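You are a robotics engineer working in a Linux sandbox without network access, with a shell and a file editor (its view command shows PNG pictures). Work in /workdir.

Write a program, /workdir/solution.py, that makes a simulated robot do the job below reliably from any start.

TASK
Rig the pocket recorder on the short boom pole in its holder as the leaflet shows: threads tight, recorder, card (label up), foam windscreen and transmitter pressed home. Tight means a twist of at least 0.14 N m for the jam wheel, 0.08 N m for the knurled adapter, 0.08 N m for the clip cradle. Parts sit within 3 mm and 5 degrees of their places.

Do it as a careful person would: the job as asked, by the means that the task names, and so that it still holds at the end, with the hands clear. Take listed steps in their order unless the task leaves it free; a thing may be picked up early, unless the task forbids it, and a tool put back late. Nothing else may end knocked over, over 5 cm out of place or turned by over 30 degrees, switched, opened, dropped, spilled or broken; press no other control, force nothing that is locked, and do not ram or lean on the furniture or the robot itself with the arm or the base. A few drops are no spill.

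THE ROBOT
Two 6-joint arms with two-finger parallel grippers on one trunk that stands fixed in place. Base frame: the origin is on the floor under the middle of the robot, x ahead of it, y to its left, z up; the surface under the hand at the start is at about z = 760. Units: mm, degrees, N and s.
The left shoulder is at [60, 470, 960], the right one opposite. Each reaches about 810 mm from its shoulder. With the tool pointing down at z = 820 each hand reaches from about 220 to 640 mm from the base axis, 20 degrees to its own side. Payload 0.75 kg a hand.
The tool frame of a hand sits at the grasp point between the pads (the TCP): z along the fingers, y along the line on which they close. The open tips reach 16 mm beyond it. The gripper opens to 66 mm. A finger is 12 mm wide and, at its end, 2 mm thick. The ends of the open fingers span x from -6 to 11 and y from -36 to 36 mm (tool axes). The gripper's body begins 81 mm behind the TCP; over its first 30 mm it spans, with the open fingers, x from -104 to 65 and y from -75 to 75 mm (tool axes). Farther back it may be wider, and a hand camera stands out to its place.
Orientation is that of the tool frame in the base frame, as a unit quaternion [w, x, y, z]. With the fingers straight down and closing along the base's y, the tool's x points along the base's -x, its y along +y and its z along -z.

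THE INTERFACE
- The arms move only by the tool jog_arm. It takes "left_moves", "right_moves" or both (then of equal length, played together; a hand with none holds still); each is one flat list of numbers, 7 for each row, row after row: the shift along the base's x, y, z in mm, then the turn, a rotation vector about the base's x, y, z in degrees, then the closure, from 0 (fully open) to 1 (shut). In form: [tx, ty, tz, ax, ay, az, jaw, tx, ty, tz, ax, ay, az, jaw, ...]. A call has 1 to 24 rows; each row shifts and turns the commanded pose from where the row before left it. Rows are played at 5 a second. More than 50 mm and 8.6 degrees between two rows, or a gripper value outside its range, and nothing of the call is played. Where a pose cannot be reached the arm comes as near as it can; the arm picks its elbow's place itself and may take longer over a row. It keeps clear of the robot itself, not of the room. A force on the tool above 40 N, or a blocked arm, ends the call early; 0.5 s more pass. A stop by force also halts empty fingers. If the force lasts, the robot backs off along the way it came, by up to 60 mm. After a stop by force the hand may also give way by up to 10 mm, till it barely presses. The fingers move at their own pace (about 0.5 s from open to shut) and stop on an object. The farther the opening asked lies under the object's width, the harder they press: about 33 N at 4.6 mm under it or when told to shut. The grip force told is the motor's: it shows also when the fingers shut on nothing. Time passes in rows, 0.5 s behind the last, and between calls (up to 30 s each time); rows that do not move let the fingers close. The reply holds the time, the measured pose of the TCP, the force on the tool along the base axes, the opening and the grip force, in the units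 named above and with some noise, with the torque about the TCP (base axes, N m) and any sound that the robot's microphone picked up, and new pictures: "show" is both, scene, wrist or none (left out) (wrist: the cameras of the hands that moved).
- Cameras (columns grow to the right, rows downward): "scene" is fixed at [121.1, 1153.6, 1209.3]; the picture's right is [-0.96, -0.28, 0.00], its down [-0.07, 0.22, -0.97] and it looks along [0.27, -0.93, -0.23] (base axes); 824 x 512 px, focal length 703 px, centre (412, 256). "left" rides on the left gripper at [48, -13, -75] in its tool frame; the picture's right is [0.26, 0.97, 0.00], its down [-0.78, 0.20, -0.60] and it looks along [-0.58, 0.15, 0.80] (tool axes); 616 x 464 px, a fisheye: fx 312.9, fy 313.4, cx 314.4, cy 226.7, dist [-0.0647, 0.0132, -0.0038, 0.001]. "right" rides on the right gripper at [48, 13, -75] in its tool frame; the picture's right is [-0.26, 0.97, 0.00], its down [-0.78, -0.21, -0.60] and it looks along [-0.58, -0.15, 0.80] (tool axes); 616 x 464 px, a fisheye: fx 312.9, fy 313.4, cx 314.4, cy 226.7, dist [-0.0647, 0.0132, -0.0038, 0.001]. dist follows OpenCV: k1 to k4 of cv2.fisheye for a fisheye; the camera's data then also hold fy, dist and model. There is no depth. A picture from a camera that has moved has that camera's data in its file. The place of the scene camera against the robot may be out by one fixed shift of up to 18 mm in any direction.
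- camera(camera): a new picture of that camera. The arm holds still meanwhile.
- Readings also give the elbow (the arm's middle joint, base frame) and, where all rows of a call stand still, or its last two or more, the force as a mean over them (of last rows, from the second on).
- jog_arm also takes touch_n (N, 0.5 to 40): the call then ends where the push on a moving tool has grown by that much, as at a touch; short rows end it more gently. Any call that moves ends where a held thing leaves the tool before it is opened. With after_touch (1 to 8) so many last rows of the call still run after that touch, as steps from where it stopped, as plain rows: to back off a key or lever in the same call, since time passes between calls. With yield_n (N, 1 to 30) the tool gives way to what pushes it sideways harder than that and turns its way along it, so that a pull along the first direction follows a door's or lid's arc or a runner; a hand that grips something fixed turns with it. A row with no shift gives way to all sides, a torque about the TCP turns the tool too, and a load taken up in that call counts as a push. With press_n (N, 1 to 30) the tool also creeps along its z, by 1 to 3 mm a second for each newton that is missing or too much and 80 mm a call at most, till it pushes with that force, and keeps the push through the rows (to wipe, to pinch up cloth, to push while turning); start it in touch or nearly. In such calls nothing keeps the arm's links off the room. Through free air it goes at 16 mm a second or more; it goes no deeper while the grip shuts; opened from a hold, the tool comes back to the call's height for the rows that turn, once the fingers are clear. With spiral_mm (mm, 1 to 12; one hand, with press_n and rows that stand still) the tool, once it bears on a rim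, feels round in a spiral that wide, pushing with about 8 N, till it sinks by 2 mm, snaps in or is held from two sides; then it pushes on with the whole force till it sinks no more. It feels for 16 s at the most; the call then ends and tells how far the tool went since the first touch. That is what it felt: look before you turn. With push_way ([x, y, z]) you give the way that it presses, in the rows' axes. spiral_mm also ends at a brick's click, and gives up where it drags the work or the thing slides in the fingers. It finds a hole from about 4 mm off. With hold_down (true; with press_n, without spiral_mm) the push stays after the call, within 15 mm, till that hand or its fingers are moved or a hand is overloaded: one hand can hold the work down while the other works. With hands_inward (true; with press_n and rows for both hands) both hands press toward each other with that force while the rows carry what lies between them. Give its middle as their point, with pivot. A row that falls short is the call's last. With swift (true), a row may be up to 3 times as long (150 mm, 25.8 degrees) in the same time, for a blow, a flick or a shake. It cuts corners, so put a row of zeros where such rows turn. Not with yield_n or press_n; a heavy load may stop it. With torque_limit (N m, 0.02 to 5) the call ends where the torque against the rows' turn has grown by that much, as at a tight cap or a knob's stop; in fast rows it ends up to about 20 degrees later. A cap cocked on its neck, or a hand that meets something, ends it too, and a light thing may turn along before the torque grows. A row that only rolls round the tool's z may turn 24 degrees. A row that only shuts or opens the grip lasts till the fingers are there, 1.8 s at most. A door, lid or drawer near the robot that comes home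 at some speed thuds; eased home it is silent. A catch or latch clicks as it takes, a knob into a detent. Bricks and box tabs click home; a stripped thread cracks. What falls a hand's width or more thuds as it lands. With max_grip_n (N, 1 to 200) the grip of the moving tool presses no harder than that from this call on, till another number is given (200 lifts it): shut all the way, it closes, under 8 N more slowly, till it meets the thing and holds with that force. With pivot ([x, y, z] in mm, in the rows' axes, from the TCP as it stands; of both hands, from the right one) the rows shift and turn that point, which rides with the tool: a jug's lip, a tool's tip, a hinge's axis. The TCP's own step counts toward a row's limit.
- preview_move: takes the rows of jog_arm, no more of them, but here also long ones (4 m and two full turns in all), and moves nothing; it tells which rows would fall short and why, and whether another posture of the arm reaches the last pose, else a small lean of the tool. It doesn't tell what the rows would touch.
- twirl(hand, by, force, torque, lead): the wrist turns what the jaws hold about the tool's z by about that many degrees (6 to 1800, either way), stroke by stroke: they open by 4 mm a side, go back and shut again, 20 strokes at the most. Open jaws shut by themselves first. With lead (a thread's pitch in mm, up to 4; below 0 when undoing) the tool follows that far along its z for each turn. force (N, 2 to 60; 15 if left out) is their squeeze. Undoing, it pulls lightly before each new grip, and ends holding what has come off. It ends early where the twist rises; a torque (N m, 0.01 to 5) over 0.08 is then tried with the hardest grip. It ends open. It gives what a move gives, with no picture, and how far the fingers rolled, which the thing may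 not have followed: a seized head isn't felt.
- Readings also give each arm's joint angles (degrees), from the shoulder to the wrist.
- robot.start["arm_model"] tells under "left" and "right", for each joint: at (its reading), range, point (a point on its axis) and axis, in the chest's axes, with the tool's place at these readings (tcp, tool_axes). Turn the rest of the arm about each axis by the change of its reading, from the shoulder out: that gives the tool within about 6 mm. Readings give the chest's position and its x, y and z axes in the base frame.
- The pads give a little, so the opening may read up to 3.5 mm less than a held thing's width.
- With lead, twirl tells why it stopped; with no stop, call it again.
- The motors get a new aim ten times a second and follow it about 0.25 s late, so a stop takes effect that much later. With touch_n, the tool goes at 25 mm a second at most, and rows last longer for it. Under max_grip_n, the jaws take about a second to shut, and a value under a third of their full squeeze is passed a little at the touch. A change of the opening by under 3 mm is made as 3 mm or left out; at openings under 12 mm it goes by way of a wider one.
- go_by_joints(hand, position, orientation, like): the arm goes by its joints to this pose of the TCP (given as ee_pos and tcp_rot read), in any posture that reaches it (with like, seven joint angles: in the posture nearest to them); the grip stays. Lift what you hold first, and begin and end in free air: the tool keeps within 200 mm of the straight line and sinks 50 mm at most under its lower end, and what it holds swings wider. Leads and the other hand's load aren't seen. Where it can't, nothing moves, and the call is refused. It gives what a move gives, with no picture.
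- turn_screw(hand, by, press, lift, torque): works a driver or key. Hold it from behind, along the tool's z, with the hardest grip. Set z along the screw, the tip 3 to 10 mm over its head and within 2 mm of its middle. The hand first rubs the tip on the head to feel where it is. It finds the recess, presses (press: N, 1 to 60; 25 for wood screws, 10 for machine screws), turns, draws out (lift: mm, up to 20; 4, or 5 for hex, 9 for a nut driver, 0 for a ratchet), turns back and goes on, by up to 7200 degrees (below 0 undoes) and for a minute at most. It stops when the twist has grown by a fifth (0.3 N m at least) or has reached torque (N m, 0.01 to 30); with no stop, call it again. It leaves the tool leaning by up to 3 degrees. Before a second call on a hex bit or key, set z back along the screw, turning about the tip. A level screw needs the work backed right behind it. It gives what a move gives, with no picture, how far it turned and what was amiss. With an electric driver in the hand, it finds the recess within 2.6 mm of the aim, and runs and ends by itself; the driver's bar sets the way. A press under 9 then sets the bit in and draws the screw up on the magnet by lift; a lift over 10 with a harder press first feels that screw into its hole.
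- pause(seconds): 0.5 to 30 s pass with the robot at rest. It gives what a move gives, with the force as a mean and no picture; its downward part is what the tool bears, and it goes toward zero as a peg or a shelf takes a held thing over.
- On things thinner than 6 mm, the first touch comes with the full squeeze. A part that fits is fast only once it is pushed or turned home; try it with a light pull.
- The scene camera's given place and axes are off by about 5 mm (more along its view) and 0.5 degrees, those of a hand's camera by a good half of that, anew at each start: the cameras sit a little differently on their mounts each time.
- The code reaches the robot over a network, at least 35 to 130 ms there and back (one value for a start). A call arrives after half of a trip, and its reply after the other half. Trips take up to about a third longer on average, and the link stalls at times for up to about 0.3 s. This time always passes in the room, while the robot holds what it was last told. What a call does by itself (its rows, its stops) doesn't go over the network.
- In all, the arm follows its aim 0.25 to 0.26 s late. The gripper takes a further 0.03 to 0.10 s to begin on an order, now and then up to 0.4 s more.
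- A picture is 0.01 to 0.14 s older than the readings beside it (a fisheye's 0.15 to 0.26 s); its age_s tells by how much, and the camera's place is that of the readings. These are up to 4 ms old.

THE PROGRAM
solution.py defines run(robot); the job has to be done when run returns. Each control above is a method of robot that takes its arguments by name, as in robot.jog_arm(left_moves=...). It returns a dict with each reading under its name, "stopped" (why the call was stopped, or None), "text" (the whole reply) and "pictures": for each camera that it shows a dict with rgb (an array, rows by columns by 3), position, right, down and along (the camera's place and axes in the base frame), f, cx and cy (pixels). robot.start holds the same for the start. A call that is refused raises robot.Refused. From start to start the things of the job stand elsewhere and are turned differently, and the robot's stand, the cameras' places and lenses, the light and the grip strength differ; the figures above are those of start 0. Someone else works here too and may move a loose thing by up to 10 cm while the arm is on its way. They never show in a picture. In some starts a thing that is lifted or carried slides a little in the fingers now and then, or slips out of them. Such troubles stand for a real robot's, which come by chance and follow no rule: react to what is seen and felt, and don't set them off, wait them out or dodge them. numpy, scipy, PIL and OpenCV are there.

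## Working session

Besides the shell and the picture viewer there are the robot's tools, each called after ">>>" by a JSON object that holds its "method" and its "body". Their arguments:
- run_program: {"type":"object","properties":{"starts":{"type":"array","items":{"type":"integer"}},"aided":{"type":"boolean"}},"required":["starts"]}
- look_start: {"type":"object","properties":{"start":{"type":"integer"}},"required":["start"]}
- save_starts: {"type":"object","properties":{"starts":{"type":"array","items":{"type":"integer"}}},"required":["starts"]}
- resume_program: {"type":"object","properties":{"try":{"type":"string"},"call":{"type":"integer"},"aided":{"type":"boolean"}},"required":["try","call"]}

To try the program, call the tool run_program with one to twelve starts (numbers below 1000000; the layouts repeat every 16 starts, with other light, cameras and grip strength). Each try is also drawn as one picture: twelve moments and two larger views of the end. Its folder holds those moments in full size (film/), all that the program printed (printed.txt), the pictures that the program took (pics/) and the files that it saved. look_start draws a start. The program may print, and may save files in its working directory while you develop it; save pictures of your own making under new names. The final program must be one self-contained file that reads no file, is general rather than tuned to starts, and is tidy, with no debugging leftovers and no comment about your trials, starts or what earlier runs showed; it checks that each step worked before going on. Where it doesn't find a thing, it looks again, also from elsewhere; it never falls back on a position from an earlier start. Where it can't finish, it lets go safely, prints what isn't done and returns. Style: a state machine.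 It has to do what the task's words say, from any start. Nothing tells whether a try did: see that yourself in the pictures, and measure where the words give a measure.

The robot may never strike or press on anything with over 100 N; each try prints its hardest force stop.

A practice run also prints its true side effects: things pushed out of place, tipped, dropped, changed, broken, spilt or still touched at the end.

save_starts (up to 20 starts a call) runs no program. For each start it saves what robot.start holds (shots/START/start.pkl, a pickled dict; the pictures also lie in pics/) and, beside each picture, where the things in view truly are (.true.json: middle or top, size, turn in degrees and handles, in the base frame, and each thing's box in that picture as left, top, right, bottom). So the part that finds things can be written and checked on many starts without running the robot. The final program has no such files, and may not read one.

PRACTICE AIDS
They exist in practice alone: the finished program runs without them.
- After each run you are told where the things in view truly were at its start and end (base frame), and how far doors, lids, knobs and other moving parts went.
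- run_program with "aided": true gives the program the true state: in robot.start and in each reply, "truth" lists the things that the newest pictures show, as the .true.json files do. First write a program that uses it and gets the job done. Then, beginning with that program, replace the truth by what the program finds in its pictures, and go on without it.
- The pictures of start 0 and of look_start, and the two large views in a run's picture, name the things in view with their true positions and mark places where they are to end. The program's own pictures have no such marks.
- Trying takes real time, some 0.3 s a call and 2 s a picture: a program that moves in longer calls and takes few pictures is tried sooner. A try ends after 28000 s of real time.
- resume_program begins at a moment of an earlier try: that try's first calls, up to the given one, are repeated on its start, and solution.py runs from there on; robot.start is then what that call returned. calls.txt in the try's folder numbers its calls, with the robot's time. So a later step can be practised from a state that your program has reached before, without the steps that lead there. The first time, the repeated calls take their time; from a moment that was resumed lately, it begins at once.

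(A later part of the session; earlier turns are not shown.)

```bash
cd /workdir; cat src/70_handling.py
```

```text
# ----------------------------------------------------------------------------------------------------------------------
# Taking parts, and setting them down where another grip is needed
# ----------------------------------------------------------------------------------------------------------------------
PAD, TIP = 4.0, 15.5
CAMERA_PLACE = (48.0, 0.0, -75.0)
# How far a part may shift and turn in the fingers before it has to be taken anew.
SLIDES = {"card": (np.inf, np.inf), "foam": (10.0, 20.0)}
# Where a fallen part can be pinched, along which of its axes, and how wide it is there.
PINCH_POINTS = {"wheel": [((0, 0, 7.5), 0, 47.0)], "adapter": [],
                "cradle": [((0, -30, 27), 0, 58.4), ((0, 0, 9.7), 2, 19.5)],
                "recorder": [((0, 8, 15), 0, 52.0), ((0, 8, 15.1), 2, 30.2)],
                "card": [((0, 0, z), 0, 24.0) for z in (16, 9, 26)] + [((x, 0, 16), 2, 32.0) for x in (0, -6)],
                "foam": [((0, 0, 24), 0, 58.0), ((0, 0, 24), 1, 42.6)],
                "transmitter": [((0, 0, 31), 0, 20.0), ((0, 0, 31), 1, 16.2)]}
# A part gets from one side to another by way of standing on its end.
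ON_END = {"cradle": [EY], "recorder": [EY], "foam": [EZ], "transmitter": [-EZ]}
# A card that lies flat is laid on the recorder with its end sticking out, to be taken by its faces.
SHELF = pose((3.0, 27.5, 31.5), np.column_stack([EY, EZ, EX]))


def pinches(point, turns, bite):
    """Tool frames with the pads at a point and the finger tips `bite` mm beyond it."""
    pad = np.stack(np.broadcast_arrays(PAD, 0.0, TIP - np.asarray(bite, float)), axis=-1)
    return pose(point - (turns @ pad[..., None])[..., 0], turns)


def ring_grips(turns, low, high):
    """Grips round an upright cylinder between two heights, with the finger tips just over the lower one."""
    upright, sideways = np.abs(turns[..., 2, 2]), np.abs(turns[..., 2, 0])
    height = np.minimum(high - 2.0, low + 1.2 + 5.0 * upright + 5.0 * sideways)
    bite = np.maximum((height - low - 1.2 - 5.0 * sideways) / upright, 1.5)
    return pinches(np.multiply.outer(height, EZ), turns, bite)


def grips(name):
    """The ways to hold a part, as tool frames in the part's axes, and how much each is worse than the best."""
    def family(azimuths, leans):
        azimuth, lean, spin = corners(azimuths, leans, (0.0, 180.0)).T
        return tool_turns(azimuth, lean, spin), np.abs(lean)

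    if name == "wheel":
        turns, lean = family(np.arange(0, 360, 15), np.arange(0, 50, 8))
        return ring_grips(turns, 0.0, WHEEL_HEIGHT), lean / 45.0
    if name == "adapter":
        turns, lean = map(np.concatenate, zip(family(np.arange(0, 360, 30), (0, 10, 20, 30, 40)),
                                              family((-90, 90), np.r_[44:60:3, 60:140:10])))
        return pinches(9.0 * EZ, turns, 6.0), np.maximum(lean / 60.0, (lean - 45.0) / 8.0)
    if name == "cradle":
        turns, lean = family((90, -90), np.arange(0, 62, 4))
        return pinches((0.0, -22.0, 27.0), turns, 5.0), lean / 45.0
    if name == "recorder":
        turns, lean = family((90, -90), np.arange(0, 50, 4))
        return pinches((0.0, -3.0, 18.0), turns, 8.0), lean / 45.0
    if name == "card":
        turns, lean = family((0, 180), np.arange(0, 50, 4))
        return pinches(np.multiply.outer(29.0 + 3.0 * np.sin(np.radians(lean)), EZ), turns, 3.0), lean / 40.0
    turns, lean = family((-90, 90), np.arange(36, 140, 4))
    if name == "foam":
        return pinches((0.0, 0.0, 28.0), turns, 7.0), np.abs(lean - 75.0) / 60.0
    tools = pinches((0.0, 0.0, 36.0), turns, 3.0)
    plug_hidden = np.clip((10.0 - apply(tools, [CAMERA_PLACE])[:, 0, 2]) / 25.0, 0.0, None)
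    return tools, np.abs(lean - 70.0) / 60.0 + plug_hidden


def turning_grips(name):
    """More ways to hold a part that has fallen, good only for laying it down anew: (tool frames, width) for each."""
    families = []
    for point, axis, width in PINCH_POINTS[name]:
        sense, angle, _ = corners((1, -1), np.arange(0, 360, 6), (0,)).T
        turns = np.roll(np.eye(3), axis - 1, axis=0) @ about(2, 90.0 - 90.0 * sense) @ about(1, angle)
        if name == "card":
            turns = turns[np.abs(turns[:, 1, 2]) > 0.7]
        families.append((pinches(point, turns, -2.0 - 4.0 * np.abs(turns[:, 1, 0]) if name == "card" else 4.0), width))
    return families


def jaw_for(width):
    return min(OPEN, width + 16.0)


class Handler(Bench):
    def __init__(self, robot):
        super().__init__(robot)
        self.holds, self.slides, self.doubts = {}, dict.fromkeys(WIDTHS, 0), dict.fromkeys(WIDTHS, 0)

    def ease(self, hand, tools, jaw, boxes):
        """How comfortably a hand passes through rows of tool frames (... x steps x 4 x 4): -inf if it cannot."""
        q = hand.calibration.joints(tools)
        slack = hand.kinematics.slack(q).min(axis=-1)
        good = (slack > 3.0) & (np.abs(np.diff(q, axis=-2)).max(axis=(-1, -2)) < 60.0)
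        ease = np.full(slack.shape, -np.inf)
        if good.any():
            balls = hand_balls(jaw)
            balls[:, 3] += np.clip((TIP - balls[:, 2] - 10.0) / 12.0, 0.0, 6.0)
            room = room_for(tools[good], balls, boxes).min(axis=-1) - 1.5
            floor = room_for(tools[good], balls, FLOORS).min(axis=-1)
            elbow, wrist = q[good][..., 2].min(axis=-1) - hand.kinematics.crank, q[good][..., 4].min(axis=-1)
            comfort = (np.minimum(slack[good] / 12.0, 1.5) + np.minimum(room / 6.0, 1.0) + np.minimum(wrist / 40.0, 0.7)
                       - np.maximum(0.0, 45.0 - elbow) / 15.0)
            ease[good] = np.where((room > 0.0) & (floor > 0.0), comfort, -np.inf)
        return ease

    def ease_of_taking(self, hand, name, frames, tools, width):
        """The same for taking a part from each of some places (or leaving it there) by each of some grips.
        The fingers come from above and close as level as the part lies; only the card's faces may be taken flat."""
        at = frames[:, None] @ tools
        askew = norm(frames[:, 2, :3] - nearest_up(name, frames))[:, None]
        usable = ((np.abs(at[..., 2, 1]) < 0.1 + askew) & (at[..., 2, 2] < -0.2)) | (width == WIDTHS["card"])
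        at, ease = at[usable], np.full(usable.shape, -np.inf)
        steps = np.stack([at @ pose((0.0, 0.0, -50.0)), at, shifted(at, (0.0, 0.0, 35.0))], axis=1)
        boxes = self.boxes(name, "recorder" if name == "card" else name)
        ease[usable] = self.ease(hand, steps, jaw_for(width), boxes) - (1.0 + at[:, 2, 2])
        return ease

    def free_places(self, name, lying):
        """Frames in which a part that was `lying` so could be left, and how much each is worse than the best."""
        ups, places, costs = UPS[name][:1 + (name == "adapter")] * (name != "card"), [], []
        if name in self.upset and name not in ("wheel", "adapter"):
            ups = np.unique(ups + ON_END.get(name, []) + [nearest_up(name, lying)], axis=0)
        for up in ups:
            frames = resting(name, up, self.random.uniform(-1.0, 1.0, (1200, 2)) * BOARD_HALF,
                             self.random.uniform(-180.0, 180.0, 1200))
            points = apply(frames, inner_points(name))
            room = np.minimum(clearance(points, 0.0, self.boxes(name)),
                              20.0 + (BOARD_HALF - np.abs(points[..., :2])).min(axis=(1, 2)))
            best = np.argsort(-np.minimum(room, 30.0), kind="stable")[:200]
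            places += list(frames[best[room[best] > min(24.0, room.max() - 8.0)]])
            costs += [1.0 * (norm(up - np.array(UPS[name])).min() > 0.1)] * (len(places) - len(costs))
        if name == "card":
            shelves = [swung(SHELF, apply(SHELF, middle_of(name)), yaw * EZ) for yaw in (0.0, 8.0, -8.0)]
            places += list(self.parts["recorder"] @ np.array(shelves + [flipped(name, shelf, EZ) for shelf in shelves]))
            costs += [0.0, 0.5, 0.5] * 2
        return np.array(places), np.array(costs)

    def plan(self, name, ways, without=()):
        """How to get a part along one of several ways (frames x steps): (hand, grip, width, way, None) if one grip
        will do, else (hand, grip, width, None, place) for the first of the places where it has to be set down.
        None if no grip reaches the part."""
        (tools, cost), width, here = grips(name), WIDTHS[name], self.parts[name][None]
        boxes, at_goal, best = self.boxes(name, *without), {}, (-np.inf, None)
        for hand in self.hands.values():
            ease = self.ease(hand, ways[None] @ tools[:, None, None], width + 8.0, boxes) - cost[:, None]
            total, at_goal[hand] = ease + self.ease_of_taking(hand, name, here, tools, width).T, ease.max(axis=1)
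            grip, way = np.unravel_index(total.argmax(), total.shape)
            if total[grip, way] > best[0]:
                best = (total[grip, way], (hand, tools[grip], width, ways[way], None))
        if best[0] > 3.5 or (name == "card" and best[1]):
            return best[1]
        places, costs = self.free_places(name, here[0])
        families = [(tools, width)] + turning_grips(name) * (name in self.upset)
        tables = [(hand, *family, self.ease_of_taking(hand, name, np.concatenate([here, places]), *family))
                  for family in families for hand in self.hands.values()]
        worth = np.max([(ease[1:] + at_goal[hand]).max(axis=1) for hand, _, _, ease in tables[:2]], axis=0)
        for _ in range(4):
            for hand, tools, width, ease in tables:
                leaving = (worth - costs - 1.8)[:, None] + 0.25 * (ease[1:] - 3.0)
                total = leaving.max(axis=0) + 0.25 * (ease - 3.0)
                worth, grip = np.maximum(worth, total[1:].max(axis=1)), total[0].argmax()
                if total[0, grip] > best[0]:
                    best = (total[0, grip], (hand, tools[grip], width, None, places[leaving[:, grip].argmax()]))
        return best[1]

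    def move_neighbour(self, name):
        """Set aside a loose part that lies close to this one. False if there is none that can be taken."""
        points = apply(self.parts[name], outer_points(name))
        gaps = {other: clearance(points, 0.0, boxes_at(frame, BOUNDS[other])) for other, frame in self.parts.items()
                if other in WIDTHS and other not in (name, "card") and frame[2, 3] < STUD_SHOULDER - 10.0}
        for other in sorted((other for other in gaps if gaps[other] < 25.0), key=gaps.get):
            self.find(other)
            (places, costs), (tools, _), best = self.free_places(other, self.parts[other]), grips(other), (-np.inf,)
            for hand in self.hands.values():
                ease = self.ease_of_taking(hand, other, np.concatenate([[self.parts[other]], places]), tools, WIDTHS[other])
                total = ease[0] + ease[1:] - costs[:, None]
                place, grip = np.unravel_index(total.argmax(), total.shape)
                best = max(best, (total.max(), hand, tools[grip], places[place]), key=lambda option: option[0])
            if np.isfinite(best[0]):
                note('aside', other, best[0], best[3][:3, 3])
                self.lift(best[1], other, best[2], WIDTHS[other])
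                self.set_down(best[1], best[3])
                return True
        return False

    def shove(self, name):
        """Push a part toward more room with the tips of the shut fingers."""
        points, ways = apply(self.parts[name], outer_points(name)), about(2, np.arange(0.0, 360.0, 15.0))[:, :, 0]
        moved = points + np.array([0.0, 15.0, 30.0, 45.0])[:, None, None] * ways[:, None, None]
        room = np.minimum(clearance(moved, 0.0, self.boxes(name) + boxes_at(self.parts["holder"], OVERHANG)),
                          (BOARD_HALF - np.abs(moved[..., :2])).min(axis=(2, 3)))
        worth = np.minimum(room[:, -1] - room[:, 0], 40.0) / 10.0 + np.minimum(room.min(axis=1) - room[:, 0] + 1.0, 0.0)
        starts = points.mean(axis=0) + (((points - points.mean(axis=0)) @ ways.T).min(axis=0) - 12.0)[:, None] * ways
        starts[:, 2] = points[:, 2].min() + np.clip(0.3 * np.ptp(points[:, 2]), 0.5, 8.0)
        turns = tool_turns(*corners(np.arange(0, 360, 30), np.arange(0, 71, 10), np.arange(0, 360, 90)).T)
        tools, best = pinches(starts[:, None], turns, 0.0), (-np.inf, None, None, None)
        ends = np.array([shifted(frames, 57.0 * way) for frames, way in zip(tools, ways)])
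        for hand in self.hands.values():
            score = (self.ease(hand, np.stack([tools @ pose((0.0, 0.0, -45.0)), tools], axis=2), 0.0, self.boxes())
                     + self.ease(hand, np.stack([tools, ends], axis=2), 0.0, self.boxes(name))) / 2.0
            score += worth[:, None] + self.random.normal(0.0, 0.3, (len(ways), 1))
            index = np.unravel_index(score.argmax(), score.shape)
            best = max(best, (score[index], hand, tools[index], ways[index[0]]), key=lambda option: option[0])
        _, hand, start, way = best
        if hand is None:
            raise Trouble("no grip reaches the " + name)
        tip = np.array([PAD, 0.0, TIP])
        note('shove', name, hand.side, way, start[:3, 2], best[0])
        self.travel(hand, hand.calibration.joints(start @ pose((0.0, 0.0, -45.0))), 0.0)
        hand.look()
        hand.slide(start @ pose((0.0, 0.0, -4.0)), 6.0)
        hand.settle(start, tip, EZ, across=2.0, along=0.7)
        for length in np.linspace(12.0, 57.0, 6):
            hand.slide(shifted(start, length * way), 3.0, free=False)
            note('   shoved', hand.miss(shifted(start, length * way), tip))
            if hand.stopped or hand.miss(shifted(start, length * way), tip)[:3] @ way > 7.0:
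                break
        self.parts[name] = shifted(self.parts[name], (length - 12.0) * way)
        self.upset.add(name)
        hand.slide(shifted(hand.tool, -5.0 * way), 4.0, free=False)
        self.withdraw(hand)
        hand.grip(OPEN)

    def inspect(self, hand, carried=False):
        """Look how the load sits in the fingers; a large change is believed only if it fits clearly better.
        A load that has been `carried` may have slid far."""
        def fit_from(seat, shift, angle, reaches):
            return Fit([picture], pieces, picture.tool @ seat,
                       loose_in_world(seat, (shift, 0.5, shift), (angle / 3.5, angle, angle / 3.5), pad), reaches, covers)

        def support(seat):
            edges = Edges(picture, pieces, picture.tool @ seat, 8)
            return edges.strength.sum() / (edges.count + 30.0) if edges.count else 0.0

        def slid(seat, since):
            change = seat @ inverse(since)
            return norm(apply(change, pad) - pad), norm(turn_of(change[:3, :3]))

        def merit(fit):
            return fit.quality - np.dot(slid(inverse(picture.tool) @ fit.frame, before), (0.002, 0.0015))

        def better(fit, seats, margin):
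            other = max((fit_from(seat, 3.0, 6.0, (14, 9, 6, 4, 3, 2, 2)) for seat in seats), key=merit)
            note('   tight/wide', round(fit.quality, 2), round(other.quality, 2), round(other.seen, 2), step_to(fit.frame, other.frame))
            return other if merit(other) > merit(fit) + margin and other.seen > 0.5 * fit.seen else fit

        picture, name, before, pad = hand.look(), hand.load, hand.seat, np.array([PAD, 0.0, 10.0])
        squash = max(0.0, 1.0 - (hand.gap + 1.4) / hand.width) * before[1, :3] ** 2
        pieces = held_pieces(name, squash, unit(apply(inverse(before), hand.calibration.mount[:3, 3]) - middle_of(name)))
        covers = self.covers("holder", "stud", "wheel", "adapter") if name in ("card", "transmitter") else ()
        fit = fit_from(before, 1.0, 2.2, (5, 3, 2, 2))
        fit = better(fit, [shifted(before, shift) for shift in 4.0 * np.array([0 * EX, EX, -EX, EZ, -EZ])],
                     0.2 if name == "adapter" else 0.07)
        if carried and fit.quality < 0.55:
            angles = np.arange(-24, 25, 12) if name == "foam" else np.arange(-60, 61, 12)
            seats = [shifted(swung(before, pad, angle * EY), (x, 0.0, z))
                     for x, z, angle in corners(np.arange(-12, 13, 4), np.arange(-8, 17, 4), angles)]
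            fit = better(fit, sorted(seats, key=support)[-12:], 0.09 + 0.04 * self.slides[name])
        note('inspect', name, step_to(before, inverse(picture.tool) @ fit.frame), round(fit.quality, 2), round(fit.seen, 2), hand.gap, off_truth(self, name, fit.frame))
        if fit.quality > 0.25:
            hand.seat = inverse(picture.tool) @ fit.frame
        if carried and np.any(np.array(slid(hand.seat, hand.meant_seat)) > SLIDES.get(name, (6.0, 12.0))):
            self.slides[name] += 1
            raise Slid("the %s has slid in the fingers" % name)
        return picture

    def take(self, hand, name, grip, width):
        """Close the fingers on a part where a last picture shows it. A part that was doubted there, and then
        found again, may just show poorly."""
        self.travel(hand, hand.calibration.joints(self.parts[name] @ grip @ pose((0.0, 0.0, -50.0))), OPEN)
        if not self.refit(name, [hand.look()], least=max(0.2, 0.35 - 0.05 * self.doubts[name])):
            self.doubts[name] += 1
            raise Trouble("the %s is no longer where it was" % name)
        goal, pad = self.parts[name] @ grip, np.array([PAD, 0.0, TIP - 5.0])
        near = goal @ pose((0.0, 0.0, -22.0))
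        hand.slide(near, jaw=jaw_for(width))
        hand.settle(near, pad, goal[:3, 1], across=3.0, along=1.2)
        hand.slide(goal, 5.0)
        hand.settle(goal, pad, EZ, across=1.6, along=1.0)
        note('take', name, hand.miss(goal, pad), hand.force)
        if norm(hand.miss(goal, pad)[:3]) > 5.0:
            raise Trouble("the fingers did not get round the " + name)
        by_edges = name == "card" and width > WIDTHS[name]
        for _ in range(2 * by_edges):
            hand.plunge(shifted(goal, -4.5 * EZ), pad, -EZ, force=0.5)
        hand.grip(0.0, 6.0 if by_edges else 15.0 if name == "foam" else 200.0)
        if not hand.holds(name, width):
            raise Trouble("the fingers missed the " + name)
        hand.load, hand.width, hand.taken_from = name, width, self.parts.pop(name)
        hand.seat = inverse(hand.tool) @ hand.taken_from
        hand.seat[1, 3] = inverse(grip)[1, 3]
        hand.meant_seat = hand.seat if by_edges else inverse(grip)

    def lift(self, hand, name, grip, width):
        self.take(hand, name, grip, width)
        hand.slide(shifted(hand.tool, 35.0 * EZ), 7.0)
        self.inspect(hand, carried=True)

    def release(self, hand):
        name = hand.load
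        hand.relax()
        self.parts[name], hand.load = squared_up(name, hand.part), None
        hand.grip(min(OPEN, hand.width + 12.0))
        self.withdraw(hand)

    def withdraw(self, hand, back=45.0):
        """Draw the open fingers back along themselves, or as near to that as the wrist allows."""
        tool = hand.tool
        paths = [hand.line(shifted(tool, length * unit(rise * EZ - tool[:3, 2])))
                 for length in (back, 0.6 * back) for rise in (0.0, 0.6, 2.0)]
        slacks = np.array([hand.kinematics.slack(path).min() for path in paths])
        hand.follow(paths[np.argmax(np.minimum(slacks, 0.0))])

    def set_down(self, hand, place):
        def over(height):
            return shifted(place, height * EZ) @ inverse(hand.seat)

        self.travel(hand, hand.calibration.joints(over(25.0)))
        self.inspect(hand)
        hand.slide(over(7.0), 5.0)
        hand.settle(over(5.0), np.array([PAD, 0.0, TIP]), across=0.8, tries=3)
        hand.slide(over(-0.8), 3.0, free=False)
        self.release(hand)

    def fetch(self, name, ways, without=()):
        """Get a part into a hand that can take it along one of the ways. Gives that hand and way."""
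        for hand in self.hands.values():
            if hand.load == name and name in self.holds:
                ease = self.ease(hand, ways @ inverse(hand.seat), WIDTHS[name] + 8.0, self.boxes(name, *without))
                return hand, ways[ease.argmax()]
        self.free_hands()
        self.holds.pop(name, None)
        for _ in range(8):
            self.find(name)
            plan = self.plan(name, ways, without)
            if plan is None:
                if not self.move_neighbour(name):
                    self.shove(name)
                continue
            hand, grip, width, way, place = plan
            note('plan', name, hand.side, 'grip', grip[:3, 2], grip[:3, 0], width, 'relay' if way is None else 'direct', None if place is None else (place[:3, 3], place[2, :3]))
            self.lift(hand, name, grip, width)
            if way is not None:
                self.holds[name] = hand, grip
                return hand, way
            self.set_down(hand, place)
        raise Trouble("found no good grip on the " + name)

    def put_away(self, hand):
        """Set the load down close by, as near to its resting attitude as the hand can bring it, or where it was."""
        def lowest(frames):
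            return apply(frames, solid_points(name))[..., 2].min(axis=1)

        name, best = hand.load, (-np.inf, None)
        free, costs = self.free_places(name, hand.taken_from)
        for angle in (0.0, 12.0, -12.0, 25.0, -25.0, 40.0, -40.0)[:1 if name == "card" else None]:
            places = free @ swung(np.eye(4), middle_of(name), angle * hand.seat[1, :3])
            places[:, 2, 3] += lowest(free) - lowest(places)
            ease = self.ease_of_taking(hand, name, places, inverse(hand.seat)[None], hand.width)[:, 0]
            score = ease - costs - 0.004 * norm(places[:, :3, 3] - hand.part[:3, 3]) - abs(angle) / 8.0
            best = max(best, (score.max(), places[score.argmax()]), key=lambda option: option[0])
        self.set_down(hand, shifted(hand.taken_from, 4.0 * EZ) if best[1] is None else best[1])

    def free_hands(self):
        for hand in self.hands.values():
            if hand.load:
                self.put_away(hand)

    def let_go(self, keep):
        """After trouble: set down what is held, unless it is to be kept, and bring the open hand into free air."""
        for side in list(self.out):
            hand = self.hands[side]
            try:
                if hand.load and hand.holds(hand.load, hand.width):
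                    if keep:
                        continue
                    self.put_away(hand)
            except Trouble as trouble:
                print("while setting down: %s" % trouble)
            if hand.load:
                self.parts[hand.load], hand.load = resting(hand.load, UPS[hand.load][0], hand.part[:2, 3], 0.0), None
            try:
                hand.relax()
                hand.grip(min(OPEN, hand.gap + 12.0))
                self.withdraw(hand)
                hand.grip(OPEN)
            except Trouble as trouble:
                print("while letting go: %s" % trouble)

    def clear_hands(self):
        for side in list(self.out):
            try:
                self.park(self.hands[side])
            except Trouble:
                self.withdraw(self.hands[side], 60.0)
```

```bash
cd /workdir; cat src/80_rigging.py; cat src/90_machine.py
```

```text
# ----------------------------------------------------------------------------------------------------------------------
# The threads
# ----------------------------------------------------------------------------------------------------------------------
class Thread:
    """Heights of a part's lower face: on the screw's end, where the thread begins, and when it is tight."""

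    def __init__(self, rim, home, turns, pitch):
        self.rim, self.home, self.pitch = rim, home, pitch
        self.entry = home + turns * pitch


ADAPTER_HOME = STUD_SHOULDER + WHEEL_HEIGHT
THREADS = {"wheel": Thread(STUD_TOP, STUD_SHOULDER, 4, 1.59),
           "adapter": Thread(STUD_TOP, ADAPTER_HOME, 3, 1.59),
           "cradle": Thread(ADAPTER_HOME + ADAPTER_HEIGHT + 0.3, ADAPTER_HOME + ADAPTER_BODY, 4, 1.27)}
TWISTS = {"wheel": 0.25, "adapter": 0.12}
CRADLE_YAW, FIRST_TURN, STROKE_STEP = 180.0, 60.0, 7.5
CRANK_SPOT, CRANK_BITE, CRANK_FORCE = np.array([35.0, -37.0, CRADLE_FLOOR + 15.0]), 7.0, 9.5


class Screwer(Handler):
    def __init__(self, robot):
        super().__init__(robot)
        self.to_turn, self.stop_yaw = {}, CRADLE_YAW

    def on_stud(self, height, yaw=0.0, offset=(0.0, 0.0)):
        return flat(*(self.parts["stud"][:2, 3] + offset), height, yaw)

    def fit_near(self, pictures, pieces, frame, spread, covers=()):
        """A fit from the expected place; if that is poor, the best of fits from other places and turns."""
        fit = Fit(pictures, pieces, frame, spread, (14, 10, 7, 5, 3, 2, 2), covers)
        if fit.quality < 0.45:
            guesses = [shifted(frame, shift) for shift in corners(np.arange(-24, 25, 8), np.arange(-24, 25, 8), (0,))]
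            guesses += [swung(frame, self.parts["stud"][:3, 3], yaw * EZ) for yaw in range(10, 360, 10)]
            other = max((Fit(pictures, pieces, guess, spread, (14, 10, 7, 5, 3, 2, 2), covers) for guess in guesses),
                        key=lambda other: other.quality)
            if other.quality > fit.quality + 0.1:
                return other
        return fit

    def move_stud(self, place):
        shift = np.r_[place[:2], 0.0] - self.on_stud(0.0)[:3, 3]
        for name in ("holder", "stud", *self.to_turn):
            self.parts[name] = shifted(self.parts[name], shift)

    def fit_stack(self, pictures, below, covers=()):
        """A fit of the stud with the parts that are tight on it."""
        pieces = SHAPES["stud"][1::2] if "adapter" in below else SHAPES["stud"]
        for name in below:
            pieces = pieces + moved(SHAPES[name], pose(THREADS[name].home * EZ))
        return self.fit_near(pictures, pieces, self.on_stud(0.0), loose((3.0, 3.0, 0.5), (0.1, 0.1, 0.5)), covers)

    def measure_stud(self, below):
        """Find the stud's axis from close by. False if the stud is not seen."""
        pictures = []
        for _ in range(3):
            pictures = self.views(self.on_stud(98.0)[:3, 3], 140.0, 2, pictures, elevation=35.0, without=("stud", *below))
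            fit = self.fit_stack(pictures, below)
            note('stud', fit.frame[:3, 3], round(fit.quality, 2))
            if fit.quality > 0.3:
                self.move_stud(fit.frame[:3, 3])
                return True
        return False

    def stands_pull(self, hand, highest):
        """Pull the load upward, harder if that decides nothing. True if it stays down, but for what the arm gives."""
        low = hand.part[2, 3]
        for pull in (7.0, 11.0):
            hand.plunge(shifted(hand.tool, pull * EZ), hand.seat[:3, 3], EZ)
            height = hand.part[2, 3]
            self.inspect(hand)
            height = min(height, hand.part[2, 3])
            sh(hand, 'pulled')
            if hand.force[2] < -4.5 or height > low + 2.5:
                break
        return height < min(low + np.clip(-0.3 * hand.force[2], 0.0, 2.0) + 1.0, highest)

    def start_thread(self, name):
        """Set a part on the screw's end and turn it till a light pull shows that it has caught. A part comes tight
        at the yaw where it caught, so the cradle has to catch at once if it is to end along the pole."""
        thread = THREADS[name]
        self.to_turn.pop(name, None)
        below = list(THREADS)[:list(THREADS).index(name)]
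        if not self.measure_stud(below) and name not in self.upset:
            raise Trouble("the stud was not seen")
        steps = ((thread.rim + 25.0, 0.0), (thread.rim, 0.0), (thread.entry, FIRST_TURN / 2), (thread.entry, FIRST_TURN))
        yaws = [CRADLE_YAW] if name == "cradle" else np.arange(0.0, 360.0, 15.0)
        hand, way = self.fetch(name, np.array([[self.on_stud(z, yaw - turned) for z, turned in steps] for yaw in yaws]))

        def at(height, turned=0.0, offset=(0.0, 0.0)):
            return self.on_stud(height, yaw_of(way[0]) - turned, offset) @ inverse(hand.seat)

        def wind(start, end, offset):
            low = max(thread.entry, hand.part[2, 3] - 2.0) - 1.5
            turning = [at(low, turned, offset) for turned in np.r_[start, np.linspace(start, end, 12)]]
            hand.follow(hand.joints(np.array(turning)), free=False, strain=hand.strain(hand.seat[:3, 3], -3.5 * EZ))

        def find_screw(offset):
            for circles in ((), (2.4,), (2.4, 3.6)):
                hand.plunge(at(first - 1.5, 0.0, offset), hand.seat[:3, 3], -EZ, circles)
                self.inspect(hand)
                sh(hand, 'plunged')
                if hand.part[2, 3] < (first + 1.0 if circles else thread.rim - 2.5):
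                    break
            return hand.part[:2, 3] - self.parts["stud"][:2, 3]

        def sink(offset):
            for _ in range(4 * (first > thread.entry)):
                hand.push(at(thread.entry, 0.0, offset), hand.seat[:3, 3], -EZ, 1.0, lead=3.0)
                sh(hand, 'sunk')
                if hand.part[2, 3] < thread.entry + 1.0:
                    break
            for _ in range(2):
                hand.push(at(thread.entry, 0.0, offset), hand.seat[:3, 3], -EZ, 4.0)
                sh(hand, 'seated')

        first, misses = max(thread.entry, thread.rim - 2.5), 0
        self.travel(hand, hand.calibration.joints(at(thread.rim + 18.0)))
        for attempt in range(9):
            offset = self.random.normal(0.0, min(0.3 * attempt, 1.2), 2)
            self.inspect(hand, carried=True)
            hand.slide(at(thread.rim + 6.0), 4.0)
            hand.settle(at(thread.rim + 3.5, 0.0, offset), hand.seat[:3, 3], across=0.5, along=1.5)
            sh(hand, 'over')
            offset = find_screw(offset)
            on_screw = hand.part[2, 3] < thread.rim + min(0.3 + 0.6 * attempt, 2.0) and norm(offset) < 4.0
            misses = 0 if on_screw else misses + 1
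            if on_screw:
                sink(offset)
                trial = 10.0 if name == "cradle" and attempt < 7 else FIRST_TURN
                wind(0.0, trial, offset)
                sh(hand, 'turned')
                if self.stands_pull(hand, thread.entry + 3.5):
                    wind(trial, FIRST_TURN, offset)
                    self.move_stud(self.on_stud(0.0, 0.0, 0.5 * offset)[:3, 3])
                    self.to_turn[name] = 360.0 * (thread.entry - thread.home) / thread.pitch - FIRST_TURN
                    self.release(hand)
                    self.parts[name] = self.on_stud(thread.entry, yaw_of(self.parts[name]))
                    return
            hand.slide(shifted(hand.tool, (thread.rim + 10.0 - hand.part[2, 3]) * EZ), 4.0)
            hand.slide(at(thread.rim + 12.0))
            if misses == 4:
                raise Slid("the %s does not find the screw" % name)
        raise Trouble("the %s did not catch its thread" % name)

    def measure_height(self, name):
        """Look at a part on the stud from the side, and tell how far it stands over its seat."""
        frame, pictures = self.parts[name], []
        for _ in range(2):
            pictures = self.views(apply(frame, middle_of(name)), 150.0, 2, pictures, elevation=35.0,
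                                  without=("stud", *THREADS))
            fit = self.fit_near(pictures, SHAPES[name], frame, loose(3.0, (0.3, 0.3, 8.0)))
            note('height', name, fit.frame[:3, 3], round(yaw_of(fit.frame), 1), round(fit.quality, 2))
            if fit.quality > 0.3:
                self.move_stud(fit.frame[:3, 3])
                self.parts[name] = flat(*fit.frame[:3, 3], yaw_of(fit.frame))
                return fit.frame[2, 3] - THREADS[name].home
        raise Lost("the %s was not seen on the stud" % name)

    def sweep(self, name):
        """The hand and the tool frames of the best clockwise stroke round a part that is down on the stud."""
        azimuths = -STROKE_STEP * np.arange(48 + 20)
        boxes, best = self.boxes(name, "stud"), (-np.inf, None, None)
        centre = self.on_stud(THREADS[name].home)
        for hand in self.hands.values():
            for lean, spin, _ in corners(np.arange(0, 56, 5), (0, 180), (0,)):
                turns = tool_turns(azimuths, lean, spin)
                tools = centre @ (pinches(4.6 * EZ, turns, 6.5) if name == "wheel" else ring_grips(turns, 1.5, ADAPTER_BODY))
                ease = self.ease(hand, np.stack([tools[:-1], tools[1:]], axis=1), WIDTHS[name] + 13.0, boxes)
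                q = hand.calibration.joints(tools)
                ease[np.abs(np.diff(q, axis=0)).max(axis=1) > 20.0] = -np.inf
                for count in (20, 16, 12, 8, 6):
                    worst = np.lib.stride_tricks.sliding_window_view(ease, count).min(axis=1)
                    for first in np.argsort(-worst)[:6]:
                        score = worst[first] + 0.1 * count - lean / 30.0
                        entry = np.array([tools[first] @ pose((0.0, 0.0, -40.0)), tools[first]])
                        if score > best[0] and np.isfinite(self.ease(hand, entry[None], OPEN, boxes)[0]):
                            best = (score, hand, tools[first:first + count + 1])
        if best[1] is None:
            raise Trouble("no hand can turn the " + name)
        return best[1:]

    def stroke(self, hand, name, tools, friction):
        """Turn the gripped part along a stroke, in short steps where its seat may be near. True once it is tight."""
        index = firm = 0
        while index < len(tools) - 1:
            part = tools[index + 1:index + (7 if self.to_turn[name] > 150.0 and not firm else 2)]
            if not hand.follow(hand.joints(part), free=False) or not hand.holds(name, WIDTHS[name]):
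                raise Trouble("the fingers lost the " + name)
            index, self.to_turn[name] = index + len(part), self.to_turn[name] - STROKE_STEP * len(part)
            if hand.twist - friction > TWISTS[name]:
                hand.wait(3)
            firm = firm + 1 if hand.twist - friction > TWISTS[name] else 0
            TW.append(hand.twist - friction)
            if firm == (1 if name == "wheel" else 3):
                return True
        return False

    def run_down(self, name):
        """Turn wheel or adapter stroke by stroke, till it stands a twist well over the one asked."""
        thread, pad, wide = THREADS[name], np.array([PAD, 0.0, 10.0]), WIDTHS[name] + 13.0
        self.measure_height(name)
        hand, stroke = self.sweep(name)

        def tools():
            rise = thread.pitch * max(0.0, self.to_turn[name]) / 360.0
            return shifted(stroke, rise * (1.0 if name == "wheel" else 0.5) * EZ)

        note('sweep', name, hand.side, len(stroke) - 1, 'lean', round(180 - tilt_of(stroke[0])))
        self.travel(hand, hand.calibration.joints(tools()[0] @ pose((0.0, 0.0, -40.0))), wide)
        hand.look()
        hand.slide(tools()[0], 6.0)
        friction = []
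        for part in np.array_split(tools()[1:], 6):
            hand.follow(hand.joints(part))
            friction.append(hand.twist)
        note('friction', np.array2string(np.array(friction), precision=2))
        tight = False
        while not tight:
            if self.to_turn[name] < -720.0:
                self.to_turn[name] = 0.0
                raise Trouble("the %s did not come tight" % name)
            hand.follow(hand.joints(tools()[-2::-1]))
            hand.settle(tools()[0], pad, across=1.0, along=1.2)
            hand.grip(0.0, 13.0 if name == "wheel" else 200.0)
            tight = self.stroke(hand, name, tools(), np.median(friction))
            note('stroke', CALLS[0], round(self.to_turn[name]), (100 * np.array(TW)).round().astype(int), hand.gap, TW.clear())
            hand.relax()
            hand.grip(wide)
        self.parts[name] = self.on_stud(thread.home)
        self.withdraw(hand)
        if self.measure_height(name) > 1.3:
            raise Trouble("the %s is not down on its seat" % name)

    def crank_grip(self, riders):
        """The hand and its orientation with which the shut finger tips best go round the stud."""
        azimuth, lean, spin = corners(np.arange(-90, 91, 15), np.arange(0, 51, 5), (0, 180)).T
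        turns = tool_turns(azimuth, lean, spin)
        spots = [apply(self.on_stud(THREADS["cradle"].entry, yaw), CRANK_SPOT) for yaw in range(0, 360, 30)]
        tools = pinches(np.array(spots + [spots[-1] + 30.0 * EZ]), turns[:, None], CRANK_BITE)
        boxes = self.boxes("stud", *THREADS, *riders)
        scores = {side: self.ease(hand, tools, 0.0, boxes) - lean / 20.0 - spin / 900.0 for side, hand in self.hands.items()}
        side = max(scores, key=lambda side: scores[side].max())
        if not np.isfinite(scores[side].max()):
            raise Trouble("no hand can turn the cradle")
        return self.hands[side], turns[scores[side].argmax()]

    def cradle_to_turn(self):
        """The count of what the cradle has still to turn, corrected by how it was last seen."""
        self.to_turn["cradle"] += wrap(yaw_of(self.parts["cradle"]) - self.stop_yaw - self.to_turn["cradle"])
        return self.to_turn["cradle"]

    def crank(self, riders):
        """Drive the cradle round with the shut finger tips against the outside of a wing, till it stands a firm push."""
        def place(left):
            return self.on_stud(thread.home + thread.pitch * max(0.0, left) / 360.0, self.stop_yaw + left)

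        def at(left, shift=np.zeros(3)):
            return pinches(apply(place(left), CRANK_SPOT + shift), rotation, CRANK_BITE)

        thread, tip = THREADS["cradle"], np.array([PAD, 0.0, TIP - CRANK_BITE])
        self.free_hands()
        hand, rotation = self.crank_grip(riders)
        left, outward = self.cradle_to_turn() + 40.0, unit(CRANK_SPOT * (1, 1, 0))
        note('crank', hand.side, 'lean', round(180 - tilt_of(pose(rotation=rotation))), 'left', left)
        self.travel(hand, hand.calibration.joints(at(left, 30.0 * EZ)), 0.0)
        hand.look()
        hand.settle(at(left, 18.0 * EZ), tip, across=1.5)
        hand.slide(at(left), 5.0)
        force, crept, trim = 2.0, 0.0, np.zeros(3)
        while force <= CRANK_FORCE:
            if left < -500.0:
                raise Lost("the cradle did not come tight")
            ahead = left - np.array([0.5, 1.0]) * (2.0 if force > 2.0 else 12.0 if left > 20.0 else 7.0)
            push = -force * about(2, self.stop_yaw + ahead + 15.0)[:, :, 0]
            hand.follow(hand.joints(np.array([at(angle, trim) for angle in ahead])), free=False, rest=int(force > 2.0),
                        strain=hand.strain(tip, push))
            spot = apply(inverse(place(left)) @ hand.tool, tip)
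            gone = math.degrees(np.angle(complex(*CRANK_SPOT[:2]) / complex(*spot[:2])))
            missed = (norm(CRANK_SPOT[:2]) - norm(spot[:2])) * outward + (CRANK_SPOT[2] - spot[2]) * EZ
            trim = np.clip(0.8 * trim + 0.4 * missed, -3.0, 3.0)
            if force > 2.0 or gone < 3.0 or norm(missed) > 3.5: note('crank', CALLS[0], round(left), round(gone, 1), force, round(missed @ outward, 1), round(missed[2], 1), hand.force)
            left, crept = left - gone, crept + gone
            self.to_turn["cradle"] = min(left, self.to_turn["cradle"])
            if gone > (3.0 if force == 2.0 else 6.0) or crept > 15.0:
                force, crept = 2.0, 0.0
            elif force == 2.0 or gone < 1.5:
                force += 2.5
        hand.relax()
        hand.slide(at(left + 20.0), 4.0)
        hand.slide(shifted(hand.tool, 30.0 * EZ))
        change = place(self.to_turn["cradle"]) @ inverse(self.parts["cradle"])
        for name in riders:
            self.parts[name] = change @ self.parts[name]

    def tighten_cradle(self):
        """The cradle is tight when it stands the push after all its turns, down on the adapter."""
        self.measure_height("cradle")
        self.crank(("cradle",))
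        height, left = self.measure_height("cradle"), self.cradle_to_turn()
        if height > 3.0 or (left > 20.0 and (height > 0.8 or abs(wrap(left)) > 20.0)):
            raise Trouble("the cradle is not at its stop")
        self.stop_yaw, self.to_turn["cradle"] = yaw_of(self.parts["cradle"]), 0.0
        self.parts["cradle"][2, 3] = THREADS["cradle"].home
# ----------------------------------------------------------------------------------------------------------------------
# The state machine
# ----------------------------------------------------------------------------------------------------------------------
# State: (action, its arguments, the next state, the state to go back to if the part is not where it was put).
STATES = {
    "find the parts": (Rigger.take_stock, (), "start the wheel", None),
    "start the wheel": (Rigger.start_thread, ("wheel",), "tighten the wheel", None),
    "tighten the wheel": (Rigger.run_down, ("wheel",), "start the adapter", "start the wheel"),
    "start the adapter": (Rigger.start_thread, ("adapter",), "tighten the adapter", None),
    "tighten the adapter": (Rigger.run_down, ("adapter",), "start the cradle", "start the adapter"),
    "start the cradle": (Rigger.start_thread, ("cradle",), "tighten the cradle", None),
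    "tighten the cradle": (Rigger.tighten_cradle, (), "set in the recorder", "start the cradle"),
    "set in the recorder": (Rigger.insert, ("recorder",), "press the recorder home", None),
    "press the recorder home": (Rigger.press_home, ("recorder",), "set in the card", "set in the recorder"),
    "set in the card": (Rigger.insert, ("card",), "press the card home", "set in the recorder"),
    "press the card home": (Rigger.press_home, ("card",), "set on the foam", "set in the card"),
    "set on the foam": (Rigger.insert, ("foam",), "press the foam home", "set in the recorder"),
    "press the foam home": (Rigger.press_home, ("foam",), "set in the transmitter", "set on the foam"),
    "set in the transmitter": (Rigger.insert, ("transmitter",), "press the transmitter home", "set in the recorder"),
    "press the transmitter home": (Rigger.press_home, ("transmitter",), "leave the rig tight", "set in the transmitter"),
    "leave the rig tight": (Rigger.keep_tight, (True,), None, "set in the recorder"),
}
TRIES = 10


def work(rigger, state):
    """Go through the states; a state that fails is tried again. Gives the state that could not be done, if any."""
    failures = dict.fromkeys(STATES, 0)
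    while state:
        action, arguments, following, earlier = STATES[state]
        enter_state(rigger, state)
        try:
            action(rigger, *arguments)
            state = following
        except (Trouble, ArithmeticError, LookupError, ValueError, cv2.error) as trouble:
            print("%s: %s" % (state, trouble))
            note('TROUBLE', CALLS[0], state, trouble, '' if isinstance(trouble, Trouble) else 'Error ' + traceback.format_exc())
            failures[state] += 1
            rigger.upset.update(arguments)
            rigger.let_go(keep=failures[state] % 2 == 1 and failures[state] < TRIES and not isinstance(trouble, Slid))
            if failures[state] == TRIES:
                return state
            if isinstance(trouble, Lost) and earlier:
                state = earlier
    return None


def run(robot):
    rigger = Rigger(robot)
    stuck = work(rigger, "find the parts")
    rigger.clear_hands()
    print("Not done: " + ", ".join(list(STATES)[list(STATES).index(stuck):]) if stuck else "The recorder is rigged.")
```

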